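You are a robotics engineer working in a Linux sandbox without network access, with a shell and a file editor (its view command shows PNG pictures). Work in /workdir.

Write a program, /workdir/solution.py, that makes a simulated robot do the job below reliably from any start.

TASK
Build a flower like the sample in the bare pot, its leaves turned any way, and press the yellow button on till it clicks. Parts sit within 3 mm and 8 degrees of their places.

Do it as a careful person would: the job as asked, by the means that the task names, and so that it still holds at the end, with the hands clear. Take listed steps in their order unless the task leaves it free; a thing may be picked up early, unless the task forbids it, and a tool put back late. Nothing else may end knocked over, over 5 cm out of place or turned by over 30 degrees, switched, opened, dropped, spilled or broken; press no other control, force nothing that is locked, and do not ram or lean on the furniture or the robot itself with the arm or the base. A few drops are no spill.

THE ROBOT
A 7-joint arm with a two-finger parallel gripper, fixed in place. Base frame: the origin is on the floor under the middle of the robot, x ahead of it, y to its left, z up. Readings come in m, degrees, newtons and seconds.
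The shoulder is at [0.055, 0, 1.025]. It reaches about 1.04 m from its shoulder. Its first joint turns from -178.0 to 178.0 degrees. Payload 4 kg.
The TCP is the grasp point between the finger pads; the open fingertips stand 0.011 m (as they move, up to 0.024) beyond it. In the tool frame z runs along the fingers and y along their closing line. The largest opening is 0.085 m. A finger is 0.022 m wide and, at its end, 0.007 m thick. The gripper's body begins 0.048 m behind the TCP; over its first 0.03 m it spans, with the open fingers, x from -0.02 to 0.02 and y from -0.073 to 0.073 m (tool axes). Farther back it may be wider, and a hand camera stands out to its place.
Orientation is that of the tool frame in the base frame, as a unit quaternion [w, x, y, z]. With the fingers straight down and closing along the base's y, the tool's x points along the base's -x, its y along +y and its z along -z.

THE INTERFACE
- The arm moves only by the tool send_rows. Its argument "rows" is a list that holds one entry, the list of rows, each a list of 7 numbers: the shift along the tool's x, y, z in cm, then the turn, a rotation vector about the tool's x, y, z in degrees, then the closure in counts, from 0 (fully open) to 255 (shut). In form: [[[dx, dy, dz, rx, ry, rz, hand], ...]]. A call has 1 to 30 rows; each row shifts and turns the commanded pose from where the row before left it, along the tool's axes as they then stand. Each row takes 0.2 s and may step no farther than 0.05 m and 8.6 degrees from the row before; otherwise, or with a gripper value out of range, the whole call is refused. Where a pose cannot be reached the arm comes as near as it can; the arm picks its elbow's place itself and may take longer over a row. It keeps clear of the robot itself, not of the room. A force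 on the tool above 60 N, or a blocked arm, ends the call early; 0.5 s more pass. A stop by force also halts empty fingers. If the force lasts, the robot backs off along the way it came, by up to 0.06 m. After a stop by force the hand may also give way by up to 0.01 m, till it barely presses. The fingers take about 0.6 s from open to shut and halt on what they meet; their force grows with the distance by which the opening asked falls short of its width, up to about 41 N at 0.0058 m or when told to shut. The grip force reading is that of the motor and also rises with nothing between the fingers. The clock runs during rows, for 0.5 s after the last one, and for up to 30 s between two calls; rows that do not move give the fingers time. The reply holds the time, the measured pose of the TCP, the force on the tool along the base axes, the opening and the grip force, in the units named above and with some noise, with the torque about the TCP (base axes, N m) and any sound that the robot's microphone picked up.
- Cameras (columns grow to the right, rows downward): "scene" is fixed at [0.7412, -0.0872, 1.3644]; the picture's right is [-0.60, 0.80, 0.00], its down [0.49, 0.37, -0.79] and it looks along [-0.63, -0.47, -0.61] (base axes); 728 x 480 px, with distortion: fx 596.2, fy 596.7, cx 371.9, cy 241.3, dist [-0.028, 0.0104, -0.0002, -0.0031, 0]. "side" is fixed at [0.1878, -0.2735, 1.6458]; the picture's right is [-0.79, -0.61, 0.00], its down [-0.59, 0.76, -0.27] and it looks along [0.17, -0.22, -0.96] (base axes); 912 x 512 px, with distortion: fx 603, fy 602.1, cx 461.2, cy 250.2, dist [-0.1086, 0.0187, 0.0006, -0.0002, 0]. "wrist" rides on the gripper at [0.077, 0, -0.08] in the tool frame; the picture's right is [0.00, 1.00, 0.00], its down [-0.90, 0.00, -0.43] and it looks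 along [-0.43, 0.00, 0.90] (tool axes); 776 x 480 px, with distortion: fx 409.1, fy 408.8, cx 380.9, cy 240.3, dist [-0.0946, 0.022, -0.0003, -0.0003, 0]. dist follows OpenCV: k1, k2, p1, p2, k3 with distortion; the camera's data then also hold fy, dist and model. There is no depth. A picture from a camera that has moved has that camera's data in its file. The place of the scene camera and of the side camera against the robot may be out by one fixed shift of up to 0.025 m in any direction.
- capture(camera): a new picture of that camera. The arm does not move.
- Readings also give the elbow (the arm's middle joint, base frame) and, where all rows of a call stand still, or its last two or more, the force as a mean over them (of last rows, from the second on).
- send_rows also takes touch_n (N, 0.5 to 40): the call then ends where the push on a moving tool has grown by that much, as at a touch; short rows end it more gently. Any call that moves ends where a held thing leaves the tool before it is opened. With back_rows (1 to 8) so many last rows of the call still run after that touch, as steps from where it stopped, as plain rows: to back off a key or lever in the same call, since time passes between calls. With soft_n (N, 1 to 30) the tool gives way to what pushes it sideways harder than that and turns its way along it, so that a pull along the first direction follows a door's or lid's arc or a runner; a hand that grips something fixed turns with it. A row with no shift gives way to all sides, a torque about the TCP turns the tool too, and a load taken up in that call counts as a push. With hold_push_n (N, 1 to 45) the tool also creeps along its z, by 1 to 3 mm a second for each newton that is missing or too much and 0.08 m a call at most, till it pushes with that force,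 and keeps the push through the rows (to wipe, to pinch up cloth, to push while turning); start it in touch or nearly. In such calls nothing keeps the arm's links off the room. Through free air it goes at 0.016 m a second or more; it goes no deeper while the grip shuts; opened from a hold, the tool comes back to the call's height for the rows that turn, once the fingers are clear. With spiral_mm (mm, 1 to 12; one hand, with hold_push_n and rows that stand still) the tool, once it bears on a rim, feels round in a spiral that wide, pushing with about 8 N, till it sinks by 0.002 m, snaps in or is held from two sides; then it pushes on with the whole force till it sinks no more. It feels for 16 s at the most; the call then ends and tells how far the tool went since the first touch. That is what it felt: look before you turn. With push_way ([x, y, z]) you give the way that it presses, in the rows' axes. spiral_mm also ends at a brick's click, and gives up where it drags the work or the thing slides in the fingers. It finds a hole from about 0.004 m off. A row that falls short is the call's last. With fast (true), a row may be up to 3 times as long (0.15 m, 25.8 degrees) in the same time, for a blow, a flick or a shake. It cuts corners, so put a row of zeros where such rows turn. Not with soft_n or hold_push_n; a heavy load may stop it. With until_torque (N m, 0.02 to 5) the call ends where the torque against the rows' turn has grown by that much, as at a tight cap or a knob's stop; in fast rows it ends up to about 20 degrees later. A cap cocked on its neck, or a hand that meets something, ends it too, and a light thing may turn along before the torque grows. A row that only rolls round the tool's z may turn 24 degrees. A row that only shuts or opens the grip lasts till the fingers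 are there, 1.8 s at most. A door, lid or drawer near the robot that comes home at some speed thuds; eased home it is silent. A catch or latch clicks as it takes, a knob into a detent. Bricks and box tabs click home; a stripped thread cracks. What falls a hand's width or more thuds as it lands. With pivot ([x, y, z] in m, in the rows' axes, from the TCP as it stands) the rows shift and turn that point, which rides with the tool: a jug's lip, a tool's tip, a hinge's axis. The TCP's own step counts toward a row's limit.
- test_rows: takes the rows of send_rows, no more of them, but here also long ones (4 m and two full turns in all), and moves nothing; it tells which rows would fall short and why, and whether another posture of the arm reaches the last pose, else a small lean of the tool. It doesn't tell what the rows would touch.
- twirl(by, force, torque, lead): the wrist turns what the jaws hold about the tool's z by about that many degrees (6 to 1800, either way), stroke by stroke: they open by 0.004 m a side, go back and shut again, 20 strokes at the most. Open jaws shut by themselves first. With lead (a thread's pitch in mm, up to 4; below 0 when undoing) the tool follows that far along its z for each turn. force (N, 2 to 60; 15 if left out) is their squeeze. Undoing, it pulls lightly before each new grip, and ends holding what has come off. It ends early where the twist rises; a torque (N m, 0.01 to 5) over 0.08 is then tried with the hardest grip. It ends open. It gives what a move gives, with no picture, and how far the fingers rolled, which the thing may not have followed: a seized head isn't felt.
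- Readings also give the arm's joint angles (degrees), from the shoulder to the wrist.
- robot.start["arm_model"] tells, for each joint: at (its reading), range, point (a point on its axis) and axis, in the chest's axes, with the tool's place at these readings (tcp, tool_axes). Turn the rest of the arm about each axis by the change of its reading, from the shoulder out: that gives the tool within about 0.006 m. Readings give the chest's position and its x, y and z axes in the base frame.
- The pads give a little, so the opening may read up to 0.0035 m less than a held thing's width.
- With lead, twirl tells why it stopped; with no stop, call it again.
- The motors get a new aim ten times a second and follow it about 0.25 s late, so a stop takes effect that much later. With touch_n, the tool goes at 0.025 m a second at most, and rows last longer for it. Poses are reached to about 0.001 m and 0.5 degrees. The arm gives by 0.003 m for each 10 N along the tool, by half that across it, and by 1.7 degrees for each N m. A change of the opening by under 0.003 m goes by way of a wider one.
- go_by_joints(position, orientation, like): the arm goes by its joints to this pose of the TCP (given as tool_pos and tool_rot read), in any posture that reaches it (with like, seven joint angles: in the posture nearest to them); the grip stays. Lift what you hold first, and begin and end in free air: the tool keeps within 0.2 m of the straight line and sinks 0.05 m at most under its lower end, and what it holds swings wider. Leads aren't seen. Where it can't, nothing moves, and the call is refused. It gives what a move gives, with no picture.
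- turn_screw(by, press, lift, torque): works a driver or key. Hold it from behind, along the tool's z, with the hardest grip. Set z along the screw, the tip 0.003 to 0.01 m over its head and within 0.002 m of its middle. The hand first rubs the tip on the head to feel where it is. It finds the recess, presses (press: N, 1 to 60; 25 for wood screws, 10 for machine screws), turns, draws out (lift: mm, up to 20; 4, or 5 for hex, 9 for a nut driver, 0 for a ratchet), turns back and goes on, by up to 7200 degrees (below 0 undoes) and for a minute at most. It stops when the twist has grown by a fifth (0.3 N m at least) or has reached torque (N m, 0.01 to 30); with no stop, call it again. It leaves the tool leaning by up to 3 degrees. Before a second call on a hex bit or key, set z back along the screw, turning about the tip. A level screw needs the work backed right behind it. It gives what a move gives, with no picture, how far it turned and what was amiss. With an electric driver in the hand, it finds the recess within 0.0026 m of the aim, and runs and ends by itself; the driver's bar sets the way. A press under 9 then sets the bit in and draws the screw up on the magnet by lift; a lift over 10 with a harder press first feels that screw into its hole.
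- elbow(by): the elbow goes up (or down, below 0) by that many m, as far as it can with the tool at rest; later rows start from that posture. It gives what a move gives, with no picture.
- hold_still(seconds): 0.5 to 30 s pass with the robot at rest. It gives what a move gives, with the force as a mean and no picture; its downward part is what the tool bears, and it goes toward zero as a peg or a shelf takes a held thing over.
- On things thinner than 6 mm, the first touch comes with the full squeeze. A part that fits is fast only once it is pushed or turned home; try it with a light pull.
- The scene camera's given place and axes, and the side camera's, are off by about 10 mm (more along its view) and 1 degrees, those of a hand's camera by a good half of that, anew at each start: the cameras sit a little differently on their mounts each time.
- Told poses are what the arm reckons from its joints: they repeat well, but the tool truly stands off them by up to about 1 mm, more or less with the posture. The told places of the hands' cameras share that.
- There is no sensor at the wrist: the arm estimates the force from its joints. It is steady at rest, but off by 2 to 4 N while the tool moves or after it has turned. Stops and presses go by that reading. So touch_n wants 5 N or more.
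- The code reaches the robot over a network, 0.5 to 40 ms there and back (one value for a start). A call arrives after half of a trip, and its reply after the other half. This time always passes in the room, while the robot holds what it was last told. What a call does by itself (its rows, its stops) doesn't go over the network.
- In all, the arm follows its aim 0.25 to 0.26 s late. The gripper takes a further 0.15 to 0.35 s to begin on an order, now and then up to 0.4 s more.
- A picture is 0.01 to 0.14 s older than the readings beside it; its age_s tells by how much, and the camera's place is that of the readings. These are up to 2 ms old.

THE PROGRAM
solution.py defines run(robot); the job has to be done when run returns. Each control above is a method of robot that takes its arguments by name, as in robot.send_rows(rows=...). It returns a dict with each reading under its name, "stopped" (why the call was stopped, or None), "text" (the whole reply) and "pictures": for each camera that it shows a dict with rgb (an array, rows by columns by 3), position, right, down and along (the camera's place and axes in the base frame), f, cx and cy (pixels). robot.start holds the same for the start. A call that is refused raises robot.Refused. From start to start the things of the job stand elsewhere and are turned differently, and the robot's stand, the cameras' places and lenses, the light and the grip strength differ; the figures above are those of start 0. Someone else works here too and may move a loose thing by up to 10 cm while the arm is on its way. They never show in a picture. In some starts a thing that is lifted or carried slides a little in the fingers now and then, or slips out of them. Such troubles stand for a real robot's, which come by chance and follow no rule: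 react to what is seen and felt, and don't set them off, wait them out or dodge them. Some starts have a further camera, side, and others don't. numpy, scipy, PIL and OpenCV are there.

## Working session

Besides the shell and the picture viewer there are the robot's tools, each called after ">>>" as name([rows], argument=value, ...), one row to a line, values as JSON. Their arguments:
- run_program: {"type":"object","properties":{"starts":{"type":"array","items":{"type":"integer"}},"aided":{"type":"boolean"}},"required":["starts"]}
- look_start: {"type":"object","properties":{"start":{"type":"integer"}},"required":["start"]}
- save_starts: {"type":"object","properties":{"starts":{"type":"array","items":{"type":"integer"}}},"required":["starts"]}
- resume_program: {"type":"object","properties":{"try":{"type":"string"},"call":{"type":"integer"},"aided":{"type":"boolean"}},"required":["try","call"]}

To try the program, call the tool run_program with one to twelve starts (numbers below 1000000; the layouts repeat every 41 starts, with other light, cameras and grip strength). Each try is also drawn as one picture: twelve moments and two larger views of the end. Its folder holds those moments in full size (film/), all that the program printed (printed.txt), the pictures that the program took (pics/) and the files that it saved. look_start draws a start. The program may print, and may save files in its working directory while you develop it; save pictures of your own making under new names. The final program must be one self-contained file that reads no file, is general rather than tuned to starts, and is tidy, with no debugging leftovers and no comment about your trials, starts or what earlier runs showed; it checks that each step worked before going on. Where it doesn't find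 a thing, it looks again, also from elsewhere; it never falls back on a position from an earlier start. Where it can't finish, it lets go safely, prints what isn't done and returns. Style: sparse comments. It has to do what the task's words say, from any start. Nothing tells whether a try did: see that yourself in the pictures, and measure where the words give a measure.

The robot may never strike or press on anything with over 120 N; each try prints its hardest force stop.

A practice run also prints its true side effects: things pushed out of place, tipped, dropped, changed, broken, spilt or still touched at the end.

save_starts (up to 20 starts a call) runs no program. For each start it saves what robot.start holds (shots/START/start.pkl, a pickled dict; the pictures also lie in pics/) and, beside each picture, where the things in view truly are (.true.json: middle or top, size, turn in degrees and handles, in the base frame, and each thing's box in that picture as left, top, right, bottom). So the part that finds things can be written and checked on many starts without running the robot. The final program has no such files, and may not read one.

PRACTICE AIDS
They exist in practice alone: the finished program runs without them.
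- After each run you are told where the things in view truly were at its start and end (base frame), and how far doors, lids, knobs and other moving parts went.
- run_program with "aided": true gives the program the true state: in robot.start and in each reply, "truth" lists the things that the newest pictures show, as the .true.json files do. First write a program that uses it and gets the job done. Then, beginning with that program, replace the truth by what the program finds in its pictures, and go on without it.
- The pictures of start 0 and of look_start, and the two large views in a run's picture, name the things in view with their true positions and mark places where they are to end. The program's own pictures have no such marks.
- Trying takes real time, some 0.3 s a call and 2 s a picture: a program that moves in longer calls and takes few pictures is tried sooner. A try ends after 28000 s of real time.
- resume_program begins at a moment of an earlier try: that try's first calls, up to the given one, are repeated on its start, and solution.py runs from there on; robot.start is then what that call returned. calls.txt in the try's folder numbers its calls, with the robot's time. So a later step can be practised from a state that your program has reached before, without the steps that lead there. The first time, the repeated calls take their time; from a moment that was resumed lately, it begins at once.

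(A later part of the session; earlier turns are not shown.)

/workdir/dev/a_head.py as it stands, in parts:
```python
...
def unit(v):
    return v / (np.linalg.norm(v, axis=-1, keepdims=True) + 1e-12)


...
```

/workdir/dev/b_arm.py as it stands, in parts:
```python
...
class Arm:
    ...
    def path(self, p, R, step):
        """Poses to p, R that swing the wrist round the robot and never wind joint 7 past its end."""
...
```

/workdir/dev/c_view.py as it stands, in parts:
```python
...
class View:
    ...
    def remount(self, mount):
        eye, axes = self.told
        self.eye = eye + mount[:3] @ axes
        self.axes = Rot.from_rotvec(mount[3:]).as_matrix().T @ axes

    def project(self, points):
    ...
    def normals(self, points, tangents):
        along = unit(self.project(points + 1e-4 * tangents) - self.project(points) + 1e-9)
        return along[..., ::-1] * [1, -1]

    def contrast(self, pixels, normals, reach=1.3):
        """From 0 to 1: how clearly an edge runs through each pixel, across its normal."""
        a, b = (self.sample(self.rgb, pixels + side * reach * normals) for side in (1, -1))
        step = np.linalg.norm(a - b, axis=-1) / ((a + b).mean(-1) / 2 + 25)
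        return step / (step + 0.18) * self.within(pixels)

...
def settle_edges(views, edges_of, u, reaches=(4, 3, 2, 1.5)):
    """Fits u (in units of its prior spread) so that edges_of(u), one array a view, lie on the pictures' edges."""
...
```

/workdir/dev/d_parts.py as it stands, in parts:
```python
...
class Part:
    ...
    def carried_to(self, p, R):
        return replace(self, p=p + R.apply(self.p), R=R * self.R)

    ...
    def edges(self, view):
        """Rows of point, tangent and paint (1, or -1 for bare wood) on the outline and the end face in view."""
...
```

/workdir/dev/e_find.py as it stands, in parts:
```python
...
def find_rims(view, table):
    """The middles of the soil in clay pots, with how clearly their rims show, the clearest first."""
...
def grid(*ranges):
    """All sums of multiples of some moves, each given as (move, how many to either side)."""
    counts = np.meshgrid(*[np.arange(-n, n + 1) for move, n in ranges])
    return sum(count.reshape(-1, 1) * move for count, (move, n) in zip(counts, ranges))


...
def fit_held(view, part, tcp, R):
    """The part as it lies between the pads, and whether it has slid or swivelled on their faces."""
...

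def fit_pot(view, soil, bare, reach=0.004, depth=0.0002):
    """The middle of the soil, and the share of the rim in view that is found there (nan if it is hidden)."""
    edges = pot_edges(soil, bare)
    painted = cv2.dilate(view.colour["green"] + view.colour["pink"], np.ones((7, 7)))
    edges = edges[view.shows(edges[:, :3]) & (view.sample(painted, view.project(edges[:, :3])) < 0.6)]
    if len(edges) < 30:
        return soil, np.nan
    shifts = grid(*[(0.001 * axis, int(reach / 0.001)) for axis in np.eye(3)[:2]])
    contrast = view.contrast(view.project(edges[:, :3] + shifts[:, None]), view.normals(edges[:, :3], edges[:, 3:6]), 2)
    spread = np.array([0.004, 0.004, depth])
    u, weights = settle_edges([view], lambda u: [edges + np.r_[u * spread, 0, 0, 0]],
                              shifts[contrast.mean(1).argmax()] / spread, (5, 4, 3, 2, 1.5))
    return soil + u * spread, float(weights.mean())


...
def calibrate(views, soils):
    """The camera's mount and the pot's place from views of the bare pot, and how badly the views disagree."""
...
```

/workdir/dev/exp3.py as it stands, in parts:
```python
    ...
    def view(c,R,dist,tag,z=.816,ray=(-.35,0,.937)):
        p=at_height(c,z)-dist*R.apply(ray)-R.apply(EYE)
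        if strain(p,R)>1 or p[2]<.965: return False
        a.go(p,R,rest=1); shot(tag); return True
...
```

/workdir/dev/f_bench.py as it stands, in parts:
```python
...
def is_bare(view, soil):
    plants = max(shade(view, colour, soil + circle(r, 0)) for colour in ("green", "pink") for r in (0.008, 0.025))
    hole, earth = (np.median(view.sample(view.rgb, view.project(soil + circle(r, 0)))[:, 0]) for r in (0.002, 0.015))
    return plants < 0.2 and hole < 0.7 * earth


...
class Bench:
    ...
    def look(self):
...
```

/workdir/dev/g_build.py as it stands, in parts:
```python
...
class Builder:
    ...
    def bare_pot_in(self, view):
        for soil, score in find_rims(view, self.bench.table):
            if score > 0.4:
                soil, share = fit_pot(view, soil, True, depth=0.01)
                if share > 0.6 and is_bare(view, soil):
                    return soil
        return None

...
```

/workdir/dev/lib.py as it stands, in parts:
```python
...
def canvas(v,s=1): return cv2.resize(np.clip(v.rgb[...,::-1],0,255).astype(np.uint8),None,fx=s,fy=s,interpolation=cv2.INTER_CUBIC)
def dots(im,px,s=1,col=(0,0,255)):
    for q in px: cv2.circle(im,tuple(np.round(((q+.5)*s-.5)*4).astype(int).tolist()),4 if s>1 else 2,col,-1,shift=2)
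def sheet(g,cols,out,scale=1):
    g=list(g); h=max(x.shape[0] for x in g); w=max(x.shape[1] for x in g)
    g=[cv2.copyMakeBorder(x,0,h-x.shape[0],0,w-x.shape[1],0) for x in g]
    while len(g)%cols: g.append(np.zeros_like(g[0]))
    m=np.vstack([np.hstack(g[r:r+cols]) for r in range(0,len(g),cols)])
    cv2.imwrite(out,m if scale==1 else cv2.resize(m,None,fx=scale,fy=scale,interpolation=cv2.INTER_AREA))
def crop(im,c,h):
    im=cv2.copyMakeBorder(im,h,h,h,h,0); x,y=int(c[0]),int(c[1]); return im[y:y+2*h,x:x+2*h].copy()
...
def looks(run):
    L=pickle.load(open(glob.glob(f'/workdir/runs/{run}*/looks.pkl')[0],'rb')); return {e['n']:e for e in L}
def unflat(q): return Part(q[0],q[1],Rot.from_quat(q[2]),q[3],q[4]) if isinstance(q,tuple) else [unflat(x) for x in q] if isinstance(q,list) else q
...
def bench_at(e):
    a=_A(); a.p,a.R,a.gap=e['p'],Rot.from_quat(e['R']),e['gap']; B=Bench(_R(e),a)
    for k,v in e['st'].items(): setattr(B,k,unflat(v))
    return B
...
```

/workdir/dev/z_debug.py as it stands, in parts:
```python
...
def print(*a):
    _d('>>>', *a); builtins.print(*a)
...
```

View /workdir/view/a.png

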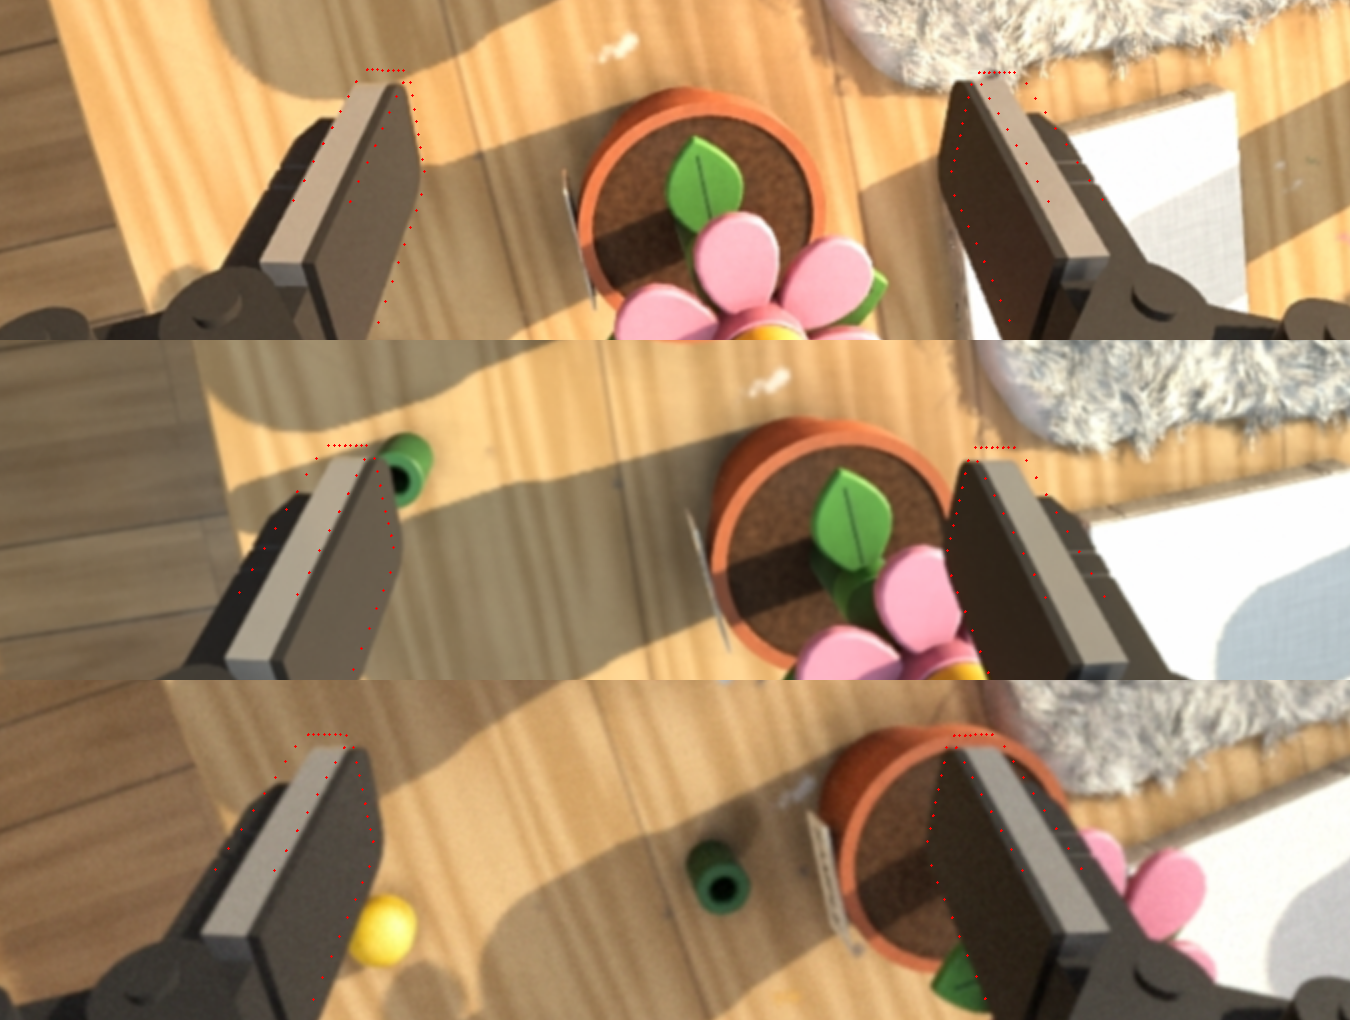

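```bash
cd /workdir && cat > dev/t_pad.py <<'EOF'
exec(open('/workdir/dev/lib.py').read())
def pad_edges(gap,q):
    g=gap/2; a,b,c,d,e,f=q
    lines=[((.011,g+a,c-.003),(.011,g+a,d+.003)),((.011,g+b,c-.003),(.011,g+b,d+.003)),((.011,g+a+.001,c),(.011,g+b-.001,c)),((.011,g+a+.001,d),(.011,g+b-.001,d)),
           ((-.011,g+e,.007),(-.011,g+e,-.02)),((-.008,g+f,.0105),(.008,g+f,.0105))]
    rows=[]
    for p0,p1 in np.array(lines):
        for s in (1,-1):
            m=np.array([1,s,1]); rows+=[np.r_[(p0+t*(p1-p0))*m,unit(p1-p0)*m] for t in np.linspace(0,1,6)]
    return np.array(rows)
q0=np.array([.0013,.0075,.0085,-.026,-.0003,0])
runs=[os.path.basename(r) for r in sorted(glob.glob('/workdir/runs/01[46]_*')) if not r.endswith('start0')]
D=[]
for run in runs:
    L=looks(run); ks=sorted(L); mount=L[ks[-1]]['st']['mount']; V=[]
    for n in ks[1:6]:
        B=bench_at(L[n]); B.mount=mount; V.append((B.look(),B.arm))
    D.append((run,V))
def world(E,a,s): return np.c_[a.p+a.R.apply(E[:,:3]+s),a.R.apply(E[:,3:])]
for it in range(3):
    Q=[];S=[]
    for run,V in D:
        sh=grid((np.array([.0005,0,0]),8),(np.array([0,.0005,0]),8)); sc=0
        for v,a in V:
            E=world(pad_edges(a.gap,q0),a,0); sc=sc+v.contrast(v.project(E[:,:3]+a.R.apply(sh)[:,None]),v.normals(E[:,:3],E[:,3:]),1.5).mean(1)
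        s0=sh[sc.argmax()]
        u,w=settle_edges([v for v,a in V],lambda u:[world(pad_edges(a.gap,q0+u[3:]*(.001,.0001,.00001)[it]),a,s0+u[:3]*.001*(.3,1,3)[it]) for v,a in V],np.zeros(9),(4,3,2,1.5))
        Q.append(q0+u[3:]*(.001,.0001,.00001)[it]); S.append(s0+u[:3]*.001*(.3,1,3)[it])
        if it==2: print(run,np.round(S[-1]*1e3,2),round(w.mean(),2))
    print('shape',np.round(np.mean(Q,0)*1e3,2),np.round(np.std(Q,0)*1e3,2),'shift',np.round(np.mean(S,0)*1e3,2),np.round(np.std(S,0)*1e3,2)); q0=np.median(Q,0)
G=[]
for (run,V),s in list(zip(D,S))[:3]:
    v,a=V[1]; im=canvas(v,2); dots(im,v.project(world(pad_edges(a.gap,q0),a,s)[:,:3]),2); G.append(im[560:900,100:1450])
sheet(G,1,'/workdir/view/a.png')
EOF
python dev/t_pad.py
```

```text
shape [  1.3    6.71   8.88 -25.77  -0.08  -0.77] [0.32 0.31 0.56 0.36 0.28 0.34] shift [-0.71  0.05  0.1 ] [0.74 0.67 0.06]
shape [  1.31   6.58   8.66 -25.73  -0.13  -0.75] [0.03 0.02 0.03 0.03 0.03 0.03] shift [-0.94  0.1   0.6 ] [0.61 0.72 0.62]
014_start3 [-0.38 -0.36  0.78] 0.43
014_start46 [-0.64  0.53  0.84] 0.49
014_start51 [-0.97  0.1   1.97] 0.56
014_start9 [-0.    0.39  0.63] 0.59
016_start1 [-0.58 -0.14 -0.32] 0.44
016_start10 [-0.58 -0.14 -0.32] 0.44
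016_start11 [-0.55 -0.38 -0.16] 0.48
016_start12 [-1.69  1.13  1.53] 0.59
016_start13 [-1.02  0.66  1.2 ] 0.58
016_start14 [-0.46  0.58  0.26] 0.59
016_start15 [-0.39  0.35 -0.29] 0.69
016_start16 [-1.88  0.63  1.97] 0.51
016_start2 [-1.78 -2.12  1.29] 0.5
016_start4 [-2.2   0.57  0.51] 0.36
016_start7 [-1.6  -0.21  0.58] 0.61
shape [  1.31   6.58   8.67 -25.73  -0.13  -0.75] [0. 0. 0. 0. 0. 0.] shift [-0.98  0.1   0.7 ] [0.65 0.73 0.76]
```

View /workdir/view/a.png

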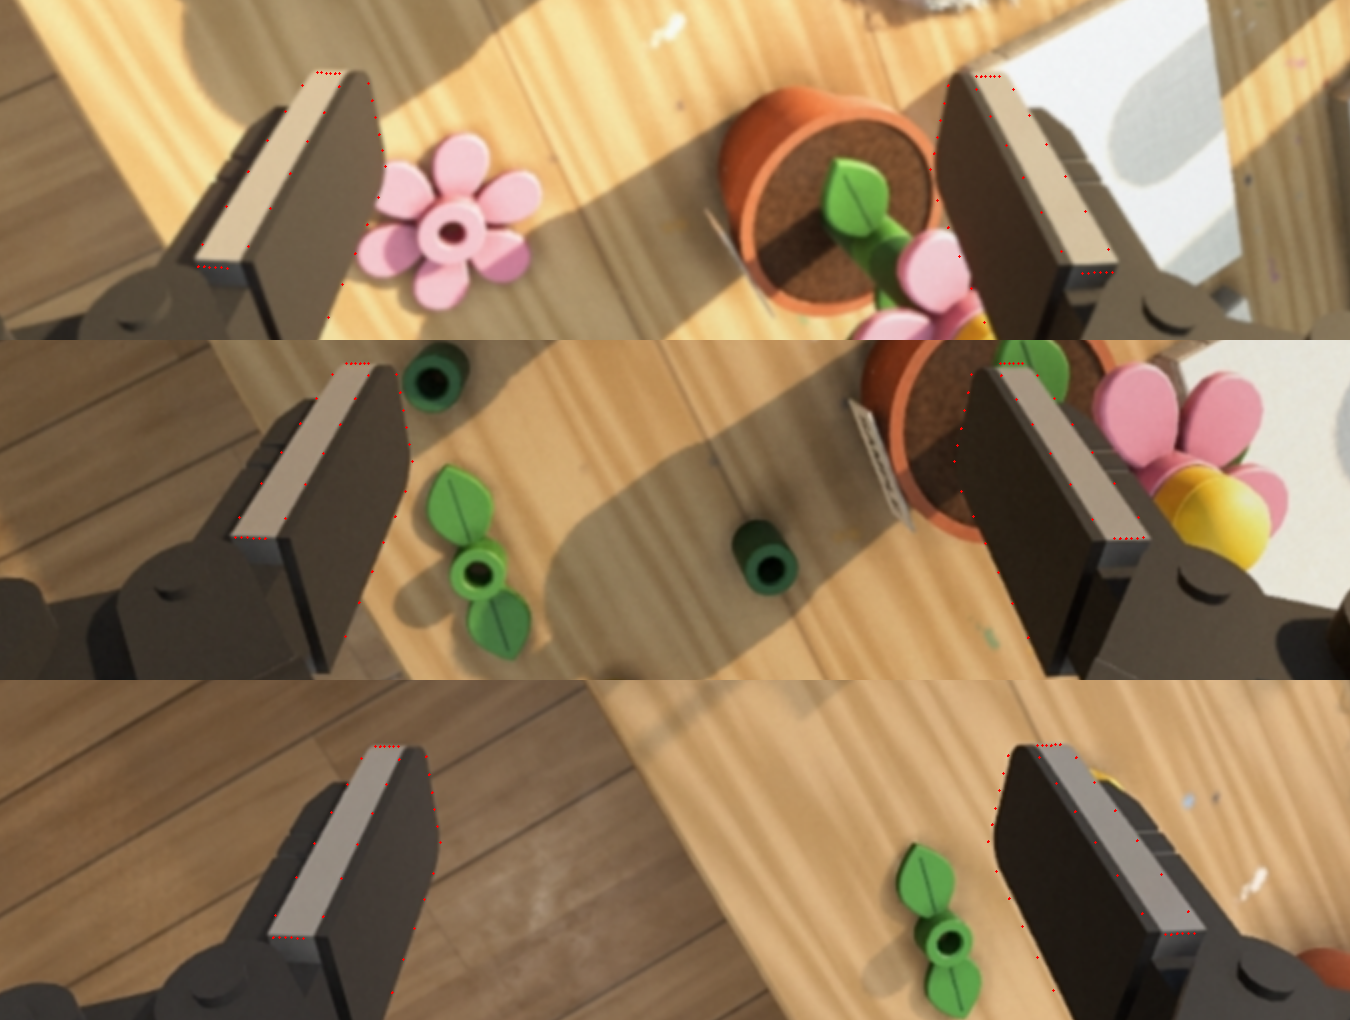

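```bash
cd /workdir && python - <<'EOF'
s=open('dev/e_find.py').read()
s=s.replace('''    shifts = grid(*[(0.001 * axis, int(reach / 0.001)) for axis in np.eye(3)[:2]])
''','''    ray = unit(soil - view.eye)
    shifts = grid((0.4 * depth * ray, 6 * (depth > 0.001)), *[(0.001 * axis, 4) for axis in np.eye(3)[:2]])
''').replace("def fit_pot(view, soil, bare, reach=0.004, depth=0.0002):","def fit_pot(view, soil, bare, depth=0.0002):")
open('dev/e_find.py','w').write(s)
EOF
cat > /tmp/a.py <<'EOF'
exec(open('/workdir/dev/lib.py').read())
for run in ('016_start0','016_start2','016_start10','016_start1'):
    L=looks(run); ks=sorted(L)[1:7]; V=[];S=[];Q=[]
    for n in ks:
        B=bench_at(L[n]); v=B.look()
        for soil,score in find_rims(v,.76):
            if score>.4:
                s,sh=fit_pot(v,soil,True,depth=.01)
                if sh>.6 and is_bare(v,s): V.append(v);S.append(s);Q.append(sh); break
    m,p,r=calibrate(V,S); print(run,np.round(Q,2),np.round(m[:3]*1e3,1),np.round(np.degrees(m[3:]),2),p,r)
G=[]
for run,n in (('016_start1',87),('016_start1',89),('016_start1',98),('016_start2',89),('016_start2',91),('016_start2',311)):
    L=looks(run); n=min(L,key=lambda k:abs(k-n)); e=L[n]; B=bench_at(e); a=B.arm; pr=B.grasped.carried_to(a.p,a.R); B.held=None
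    gap=a.gap; a.gap+=.004; v=B.look(); f,slid=fit_held(v,pr,a.p,a.R); im=canvas(v,3)
    dots(im,v.project(pr.edges(v)[:,:3]),3,(255,255,0)); dots(im,v.project(f.edges(v)[:,:3]),3); c=crop(im,3*v.project(pr.p),230); cv2.putText(c,f'{run} {n} {f.score:.2f} {slid}',(4,16),0,.55,(255,255,255),2); G.append(c)
sheet(G,3,'/workdir/view/a.png')
EOF
python /tmp/a.py
```

```text
016_start0 [0.97 0.91 0.92 0.96 0.85 0.95] [ 5.1  6.1 11. ] [-0.21 -0.62 -0.35] [ 0.46147694 -0.49239279  0.81637761] 0.39903132067763947
016_start2 [0.83 0.86 0.85 0.9  0.97 0.86] [ -5.6  -1.  -13.2] [ 0.18  0.54 -0.38] [0.64104506 0.15533045 0.81615536] 1.2611930096566704
016_start10 [0.84 0.93 0.84 0.96 0.93 0.93] [ 2.5 -1.8 10.8] [-0.34  0.01 -0.17] [ 0.31592205 -0.27591022  0.81597086] 0.6941149676207107
016_start1 [0.84 0.93 0.84 0.96 0.93 0.93] [ 2.5 -1.8 10.8] [-0.34  0.01 -0.17] [ 0.31592205 -0.27591022  0.81597086] 0.6941149676207107
```

View /workdir/view/a.png

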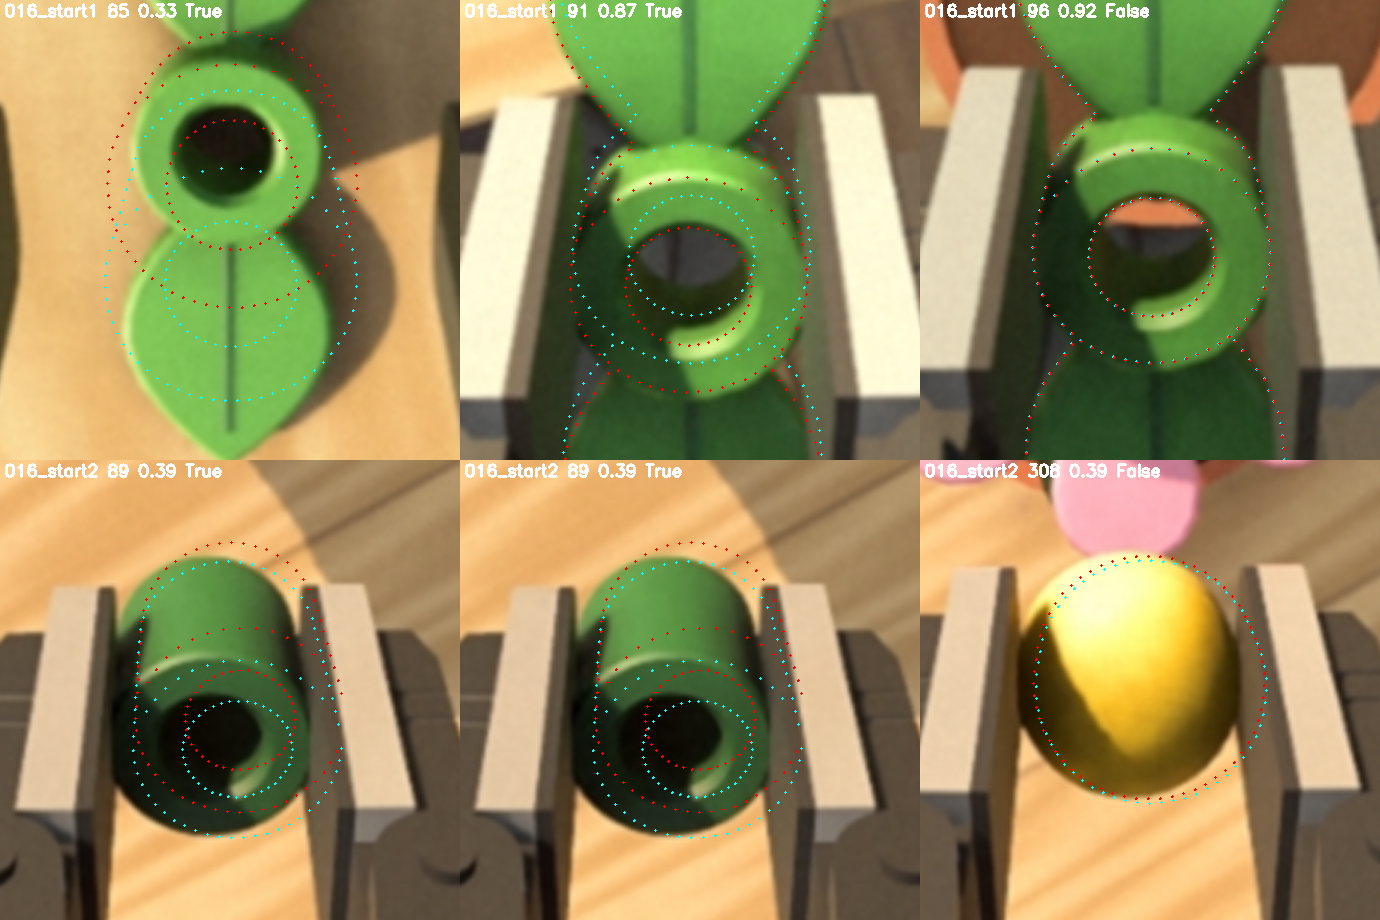

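```bash
cd /workdir && sed -i "s#glob.glob(f'/workdir/runs/{run}\*/looks.pkl')\[0\]#f'/workdir/runs/{run}/looks.pkl'#" dev/lib.py && cat > dev/t_pad.py <<'EOF'
exec(open('/workdir/dev/lib.py').read())
# lines: inner, outer, tip of front face; pad back edge; pad tip edge
C0=np.array([[(10,44,6.5),(10,44,-22)],[(10,49.2,6.5),(10,49.2,-22)],[(10,44.5,9.4),(10,48.5,9.4)],[(10,44.5,-25),(10,48.5,-25)],[(-11,42.5,7),(-11,42.5,-20)],[(-8,41.9,11),(8,41.9,11)]])/1000
DIR=np.array([(0,1,0),(0,1,0),(0,0,1),(0,0,1),(0,1,0),(0,1,0)])
def edges(C):
    t=np.linspace(0,1,6)[:,None,None]
    E=np.concatenate([C[:,0]+t*(C[:,1]-C[:,0]),np.broadcast_to(unit(C[:,1]-C[:,0]),(6,len(C),3))],-1).reshape(-1,6)
    return np.vstack([E,E*[1,-1,1,1,-1,1]])
runs=[os.path.basename(r) for r in sorted(glob.glob('/workdir/runs/01[46]_*'))]
D=[]
for run in runs:
    L=looks(run); V=[];S=[];AA=[]
    for n in sorted(L)[1:7]:
        B=bench_at(L[n]); B.mount=np.zeros(6); v=B.look(); s=Builder.bare_pot_in(type('x',(),{'bench':B}),v)
        if s is not None: V.append(v); S.append(s); AA.append(B.arm)
    m,p,r=calibrate(V,S); [v.remount(m) for v in V]; D.append((run,V,AA,r))
def world(E,a,m):
    T=Rot.from_rotvec(m[3:]); return np.c_[a.p+a.R.apply(T.apply(E[:,:3])+m[:3]),a.R.apply(E[:,3:])]
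SP=np.r_[[.002]*3,[.008]*3]
for it in range(4):
    Q=[];S=[]; k=(.0007,.0004,.0002,1e-6)[it]
    for run,V,AA,r in D:
        sh=grid((np.array([.0004,0,0]),10),(np.array([0,.0004,0]),10)); sc=0
        for v,a in zip(V,AA):
            E=world(edges(C0),a,np.zeros(6)); sc=sc+v.contrast(v.project(E[:,:3]+a.R.apply(sh)[:,None]),v.normals(E[:,:3],E[:,3:]),2).mean(1)
        s0=np.r_[sh[sc.argmax()],0,0,0]; CC=lambda u:C0+k*u[6:].reshape(6,2,1)*DIR[:,None]
        u,w=settle_edges(V,lambda u:[world(edges(CC(u)),a,s0+u[:6]*SP) for a in AA],np.zeros(18),(4,3,2,1.5))
        Q.append(CC(u)); S.append(s0+u[:6]*SP)
        if it==3: print(run,len(V),round(r,2),np.round(S[-1][:3]*1e3,2),np.round(np.degrees(S[-1][3:]),2),round(w.mean(),2),np.round(w.reshape(-1,6).mean(0),1))
    S=np.array(S); C0=np.median(Q,0)+np.median(S[:,:3],0)*[1,0,1]
    print('shift',np.round(np.median(S,0)*1e3,2),np.round(np.std(S,0)*1e3,2))
print(np.round(C0*1e3,1).tolist())
G=[]
for (run,V,AA,r),s in list(zip(D,S))[:3]:
    v,a=V[1],AA[1]; im=canvas(v,2); dots(im,v.project(world(edges(C0),a,s)[:,:3]),2); G.append(im[560:900,100:1450])
sheet(G,1,'/workdir/view/a.png')
EOF
python dev/t_pad.py
```

```text
shift [-0.02  0.53  0.26  0.98 -0.46 -0.06] [0.64 0.69 0.83 1.95 1.7  4.83]
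shift [-0.04  0.53  0.03  0.99 -0.44  0.01] [0.67 0.69 0.92 1.87 2.76 4.68]
shift [-0.01  0.53  0.02  0.6  -0.13  0.31] [0.68 0.7  0.94 1.79 3.68 4.75]
014_start3 6 0.48 [ 0.2  -0.32  0.01] [ 0.13 -0.18 -0.16] 0.56 [0.5 0.4 0.6 0.6 0.6 0.6]
014_start46 6 0.57 [0.01 0.6  0.69] [ 0.05 -0.16  0.19] 0.49 [0.4 0.5 0.5 0.4 0.5 0.5]
014_start51 6 0.58 [-0.35  0.16  1.16] [ 0.13 -0.01  0.02] 0.63 [0.7 0.7 0.5 0.6 0.7 0.6]
014_start9 6 0.57 [ 0.7   0.53 -0.19] [ 0.03 -0.22  0.14] 0.57 [0.4 0.5 0.8 0.6 0.5 0.7]
016_start0 6 0.4 [ 1.    0.63 -1.83] [0.04 0.02 0.  ] 0.58 [0.7 0.7 0.4 0.3 0.7 0.7]
016_start1 6 0.5 [ 1.11  1.12 -1.28] [0.15 0.08 0.04] 0.48 [0.6 0.6 0.4 0.5 0.4 0.4]
016_start10 6 0.69 [-0.01  0.1  -0.52] [ 0.02  0.   -0.43] 0.39 [0.6 0.3 0.6 0.3 0.3 0.3]
016_start11 6 0.71 [ 0.18 -0.21 -1.29] [-0.27 -0.07  0.31] 0.51 [0.6 0.5 0.6 0.4 0.5 0.5]
016_start12 6 0.75 [-0.84  1.14  0.91] [0.03 0.1  0.37] 0.63 [0.7 0.7 0.6 0.5 0.7 0.6]
016_start13 6 0.57 [-0.28  0.76  0.47] [-0.09 -0.32  0.24] 0.56 [0.6 0.6 0.5 0.6 0.6 0.5]
016_start14 6 0.47 [ 0.18  0.53 -0.01] [ 0.07 -0.08  0.11] 0.55 [0.6 0.6 0.6 0.4 0.5 0.6]
016_start15 6 0.48 [ 0.42  0.25 -1.37] [ 0.14 -0.05 -0.2 ] 0.82 [0.8 0.8 0.6 0.8 0.9 0.9]
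016_start16 6 0.75 [-1.11  0.85  1.23] [ 0.09  0.28 -0.03] 0.57 [0.5 0.6 0.5 0.7 0.5 0.5]
016_start2 6 1.26 [-1.08 -1.81  0.1 ] [-0.06  0.43 -0.73] 0.57 [0.7 0.6 0.4 0.5 0.6 0.5]
016_start4 6 0.79 [-0.99  0.91  1.08] [0.   0.4  0.16] 0.35 [0.4 0.4 0.2 0.1 0.5 0.4]
016_start7 6 0.92 [-0.71 -0.15 -0.22] [0.13 0.24 0.03] 0.61 [0.6 0.6 0.6 0.8 0.6 0.5]
shift [-0.    0.53  0.    0.77 -0.09  0.61] [0.69 0.7  0.95 1.84 3.67 4.71]
[[[9.9, 44.2, 6.8], [9.9, 44.2, -21.7]], [[9.9, 49.3, 6.8], [9.9, 49.3, -21.7]], [[9.9, 44.5, 9.6], [9.9, 48.5, 9.6]], [[9.9, 44.5, -24.6], [9.9, 48.5, -24.6]], [[-11.1, 42.2, 7.3], [-11.1, 42.2, -19.7]], [[-8.1, 42.0, 11.3], [7.9, 42.0, 11.3]]]
```

View /workdir/view/a.png

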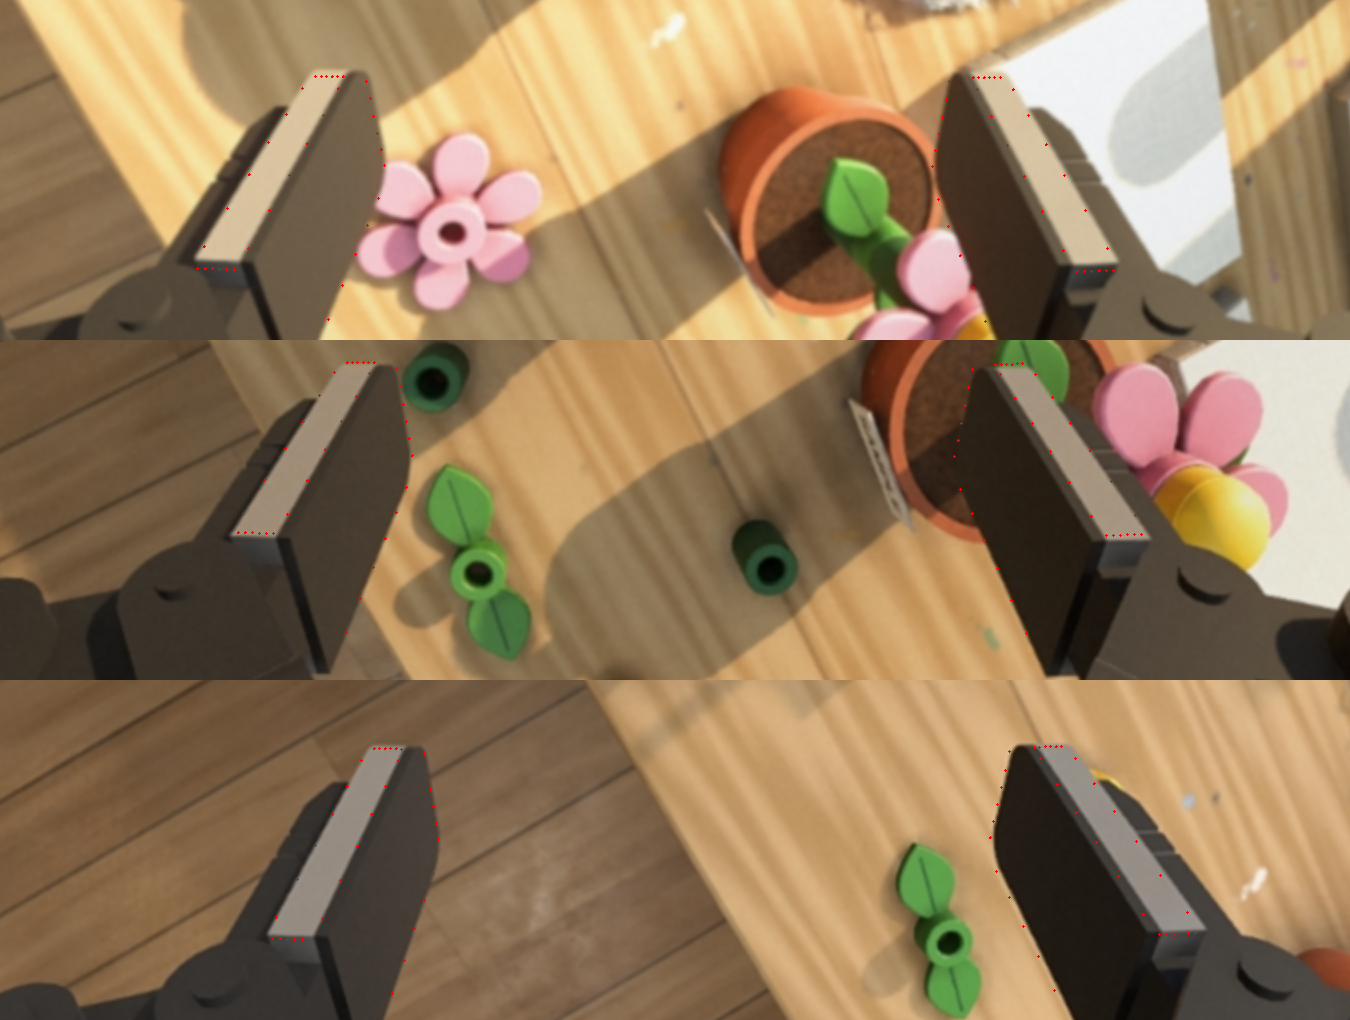

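```bash
cd /workdir && ls && ls dev && wc -l dev/*.py && cat dev/mk.sh && cat dev/a_head.py dev/b_arm.py
```

```text
__pycache__
dev
pics
runs
shots
solution.py
start0
view
a_head.py
b_arm.py
c_view.py
common.py
d_parts.py
e_find.py
exp2.py
exp3.py
f_bench.py
g_build.py
held.pkl
lib.py
m1.py
m2.py
mk.sh
mkheld.py
mont.py
motion.py
mounts.pkl
show.py
t_cal.py
t_col.py
t_feat.py
t_find.py
t_held.py
t_held2.py
t_held3.py
t_ov.py
t_pad.py
t_res.py
t_shape.py
t_shapefit.py
t_stock.py
t_tip.py
z_debug.py
    48 dev/a_head.py
   120 dev/b_arm.py
   115 dev/c_view.py
    14 dev/common.py
   132 dev/d_parts.py
   253 dev/e_find.py
    46 dev/exp2.py
   120 dev/exp3.py
   157 dev/f_bench.py
   442 dev/g_build.py
    40 dev/lib.py
    13 dev/m1.py
    17 dev/m2.py
    15 dev/mkheld.py
     8 dev/mont.py
    57 dev/motion.py
    12 dev/show.py
    36 dev/t_cal.py
    29 dev/t_col.py
    28 dev/t_feat.py
    18 dev/t_find.py
    21 dev/t_held.py
    15 dev/t_held2.py
     9 dev/t_held3.py
    10 dev/t_ov.py
    36 dev/t_pad.py
    24 dev/t_res.py
    40 dev/t_shape.py
    37 dev/t_shapefit.py
    21 dev/t_stock.py
    18 dev/t_tip.py
    61 dev/z_debug.py
  2012 total
#!/bin/sh
cd /workdir/dev; cat a_head.py b_arm.py c_view.py d_parts.py e_find.py f_bench.py g_build.py "$@" > ../solution.py; python -m py_compile ../solution.py && wc -l ../solution.py
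"""Builds the toy flower: stem into the pot, bead, leaves, bead, leaves, petals, button."""
from dataclasses import dataclass, replace

import cv2
import numpy as np
from scipy.optimize import least_squares
from scipy.spatial.transform import Rotation as Rot

UP = np.array([0.0, 0.0, 1.0])

# The arm and the hand (m).
SHOULDER = np.array([0.055, 0.0, 1.025])
UPPER_ARM, FOREARM, WRIST_TO_TCP = 0.4208, 0.3144, 0.3095
TIP, PALM, HALF_PAD, FULL_GAP = 0.024, 0.048, 0.011, 0.0853
EYE = np.array([0.077, 0.0, -0.08])


class Trouble(Exception):
    """A step did not work out."""


class Lost(Trouble):
    """A thing was searched for in vain."""


def unit(v):
    return v / (np.linalg.norm(v, axis=-1, keepdims=True) + 1e-12)


def wrap(degrees):
    return (degrees + 180) % 360 - 180


def heading(degrees):
    return np.array([np.cos(np.radians(degrees)), np.sin(np.radians(degrees)), 0.0])


def bearing(p):
    return np.degrees(np.arctan2(p[1] - SHOULDER[1], p[0] - SHOULDER[0]))


def apart(a, b):
    return float(np.hypot(a[0] - b[0], a[1] - b[1]))


def at_height(p, z):
    return np.array([p[0], p[1], z])


def orient(yaw, pitch=0.0, roll=0.0):
    """Fingers down, the hand's camera towards yaw, the fingertips swung under it by pitch."""
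    return Rot.from_euler("ZYX", [yaw, -pitch, 180 + roll], degrees=True)


def angles(R):
    yaw, pitch, roll = R.as_euler("ZYX", degrees=True)
    return np.array([yaw, -pitch, wrap(roll - 180)])


def strain(p, R):
    """Below 1 where the arm reaches the pose with its elbow up; the less, the easier."""
    w = p - R.apply([0, 0, WRIST_TO_TCP]) - SHOULDER
    d = np.linalg.norm(w)
    slope = np.arcsin(w[2] / d) - np.arccos(np.clip((d * d + FOREARM**2 - UPPER_ARM**2) / (2 * d * FOREARM), -1, 1))
    forearm = R.inv().apply(np.cos(slope) * unit(w * [1, 1, 0]) + np.sin(slope) * UP)
    bend = np.degrees(np.arccos(forearm[2]))
    twist = max(abs(np.degrees(np.arctan2(forearm[1], forearm[0]))), abs(wrap(angles(R)[0] - bearing(w + SHOULDER))))
    return max((d - 0.62) / 0.1, (0.36 - d) / 0.1, (bend - 82) / 30, (34 - bend) / 22, twist / 150)


def hand_outline(gap):
    """Points on the underside of the fingers, the knuckles, the body and the cameras."""
    g = gap / 2
    slabs = [(-0.011, 0.011, g + 0.008, TIP), (-0.011, 0.011, g + 0.016, 0.017), (-0.014, 0.014, g + 0.018, 0.0),
             (-0.02, 0.02, g + 0.04, -0.018), (-0.02, 0.02, max(0.073, g + 0.04), -0.045),
             (-0.058, 0.105, 0.023, -0.087), (-0.058, 0.105, 0.04, -0.12), (-0.042, 0.082, 0.047, -0.145),
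             (-0.042, 0.082, 0.047, -0.175)] + [(-0.047, 0.047, 0.047, z) for z in (-0.21, -0.25, -0.29, -0.33)]
    return np.array([(x, y, z) for x0, x1, w, z in slabs
                     for x in np.linspace(x0, x1, int((x1 - x0) / 0.008) + 2)
                     for y in np.linspace(-w, w, int(w / 0.004) + 2)])


def clearance(points, columns):
    """The least distance from the points to upright columns (x, y, radius, top)."""
    if not len(columns):
        return 1.0
    x, y, radius, top = np.array(columns).T[:, :, None]
    return float(np.maximum(np.hypot(points[:, 0] - x, points[:, 1] - y) - radius, points[:, 2] - top).min())


class Arm:
    """Moves the tool to poses in the base frame and keeps track of the commanded pose."""

    def __init__(self, robot):
        self.robot, self.closure, self.heard = robot, 0, ""
        self.note(robot.start)
        self.resync()

    def note(self, reply):
        w, x, y, z = reply["tool_rot"]
        self.reply, self.p, self.R = reply, np.array(reply["tool_pos"]), Rot.from_quat([x, y, z, w])
        self.gap = reply["finger_gap"]
        self.heard += str(reply.get("heard", ""))

    def resync(self):
        self.aim_p, self.aim_R = self.p, self.R
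        self.goal_p, self.goal_R = self.p, self.R

    def path(self, p, R, step):
        """Poses to p, R that swing the wrist round the robot and never wind joint 7 past its end."""
        def state(q, Q, twist):
            w = q - Q.apply([0, 0, WRIST_TO_TCP])
            yaw, pitch, roll = angles(Q)
            return np.array([apart(w, SHOULDER), bearing(w), q[2], twist + wrap(yaw - bearing(w) - twist), pitch, roll])

        a = state(self.aim_p, self.aim_R, np.clip(self.reply["joint angles"][6], -60, 60))
        b = state(p, R, 0.0)
        b[1] = a[1] + wrap(b[1] - a[1])
        n = 1
        while True:
            s = a + np.linspace(0, 1, n + 1)[:, None] * (b - a)
            Rs = Rot.from_euler("ZYX", np.c_[s[:, 1] + s[:, 3], -s[:, 4], 180 + s[:, 5]], degrees=True)
            swing = np.radians(s[:, 1])
            ps = np.c_[SHOULDER[0] + s[:, 0] * np.cos(swing), SHOULDER[1] + s[:, 0] * np.sin(swing), s[:, 2]]
            ps[:, :2] += Rs.apply([0, 0, WRIST_TO_TCP])[:, :2]
            excess = max(np.linalg.norm(np.diff(ps, axis=0), axis=1).max() / step,
                         np.degrees((Rs[:-1].inv() * Rs[1:]).magnitude()).max() / 8.2)
            if excess <= 1:
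                return ps, Rs
            n = max(n + 1, int(n * excess))

    def go(self, p, R=None, step=0.045, rest=0, touch=None):
        """Returns whether the tool got there, and was not stopped on the way."""
        p, R = np.array(p, float), self.goal_R if R is None else R
        self.goal_p, self.goal_R = p, R
        ps, Rs = self.path(p, R, step)
        back = Rs[:-1].inv()
        rows = np.c_[100 * back.apply(np.diff(ps, axis=0)), (back * Rs[1:]).as_rotvec(degrees=True)].tolist()
        rows = [row + [self.closure] for row in rows + [[0.0] * 6] * rest]
        options = {"touch_n": touch} if touch else {}
        for k in range(0, len(rows), 30):
            self.note(self.robot.send_rows(rows=[rows[k:k + 30]], **options))
            if "out of reach" in self.reply["text"]:
                self.resync()
                raise Trouble("a pose was out of reach")
            if self.reply["stopped"]:
                line = p - ps[0]
                along = ps[0] + line * np.clip((self.p - ps[0]) @ line / (line @ line + 1e-12), 0, 1)
                self.aim_p = along if np.linalg.norm(along - self.p) < 0.002 else self.p
                self.aim_R = self.R
                return False
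        # In free air the readings slowly pull the reckoned command back to the truth.
        gain = 0.0 if touch else 0.3 if np.linalg.norm(self.p - p) < 0.002 else 0.8
        self.aim_p = p + gain * (self.p - p)
        self.aim_R = Rot.from_rotvec(gain * (self.R * R.inv()).as_rotvec()) * R
        return True

    def to_height(self, z, **options):
        return self.go(at_height(self.goal_p, z), **options)

    def set_gap(self, gap):
        """Takes effect with the next move."""
        self.closure = int(round(np.clip(255 * (1 - gap / FULL_GAP), 0, 255)))

    def grip(self, gap):
        self.set_gap(gap)
        self.note(self.robot.send_rows(rows=[[[0.0] * 6 + [self.closure]]]))
```

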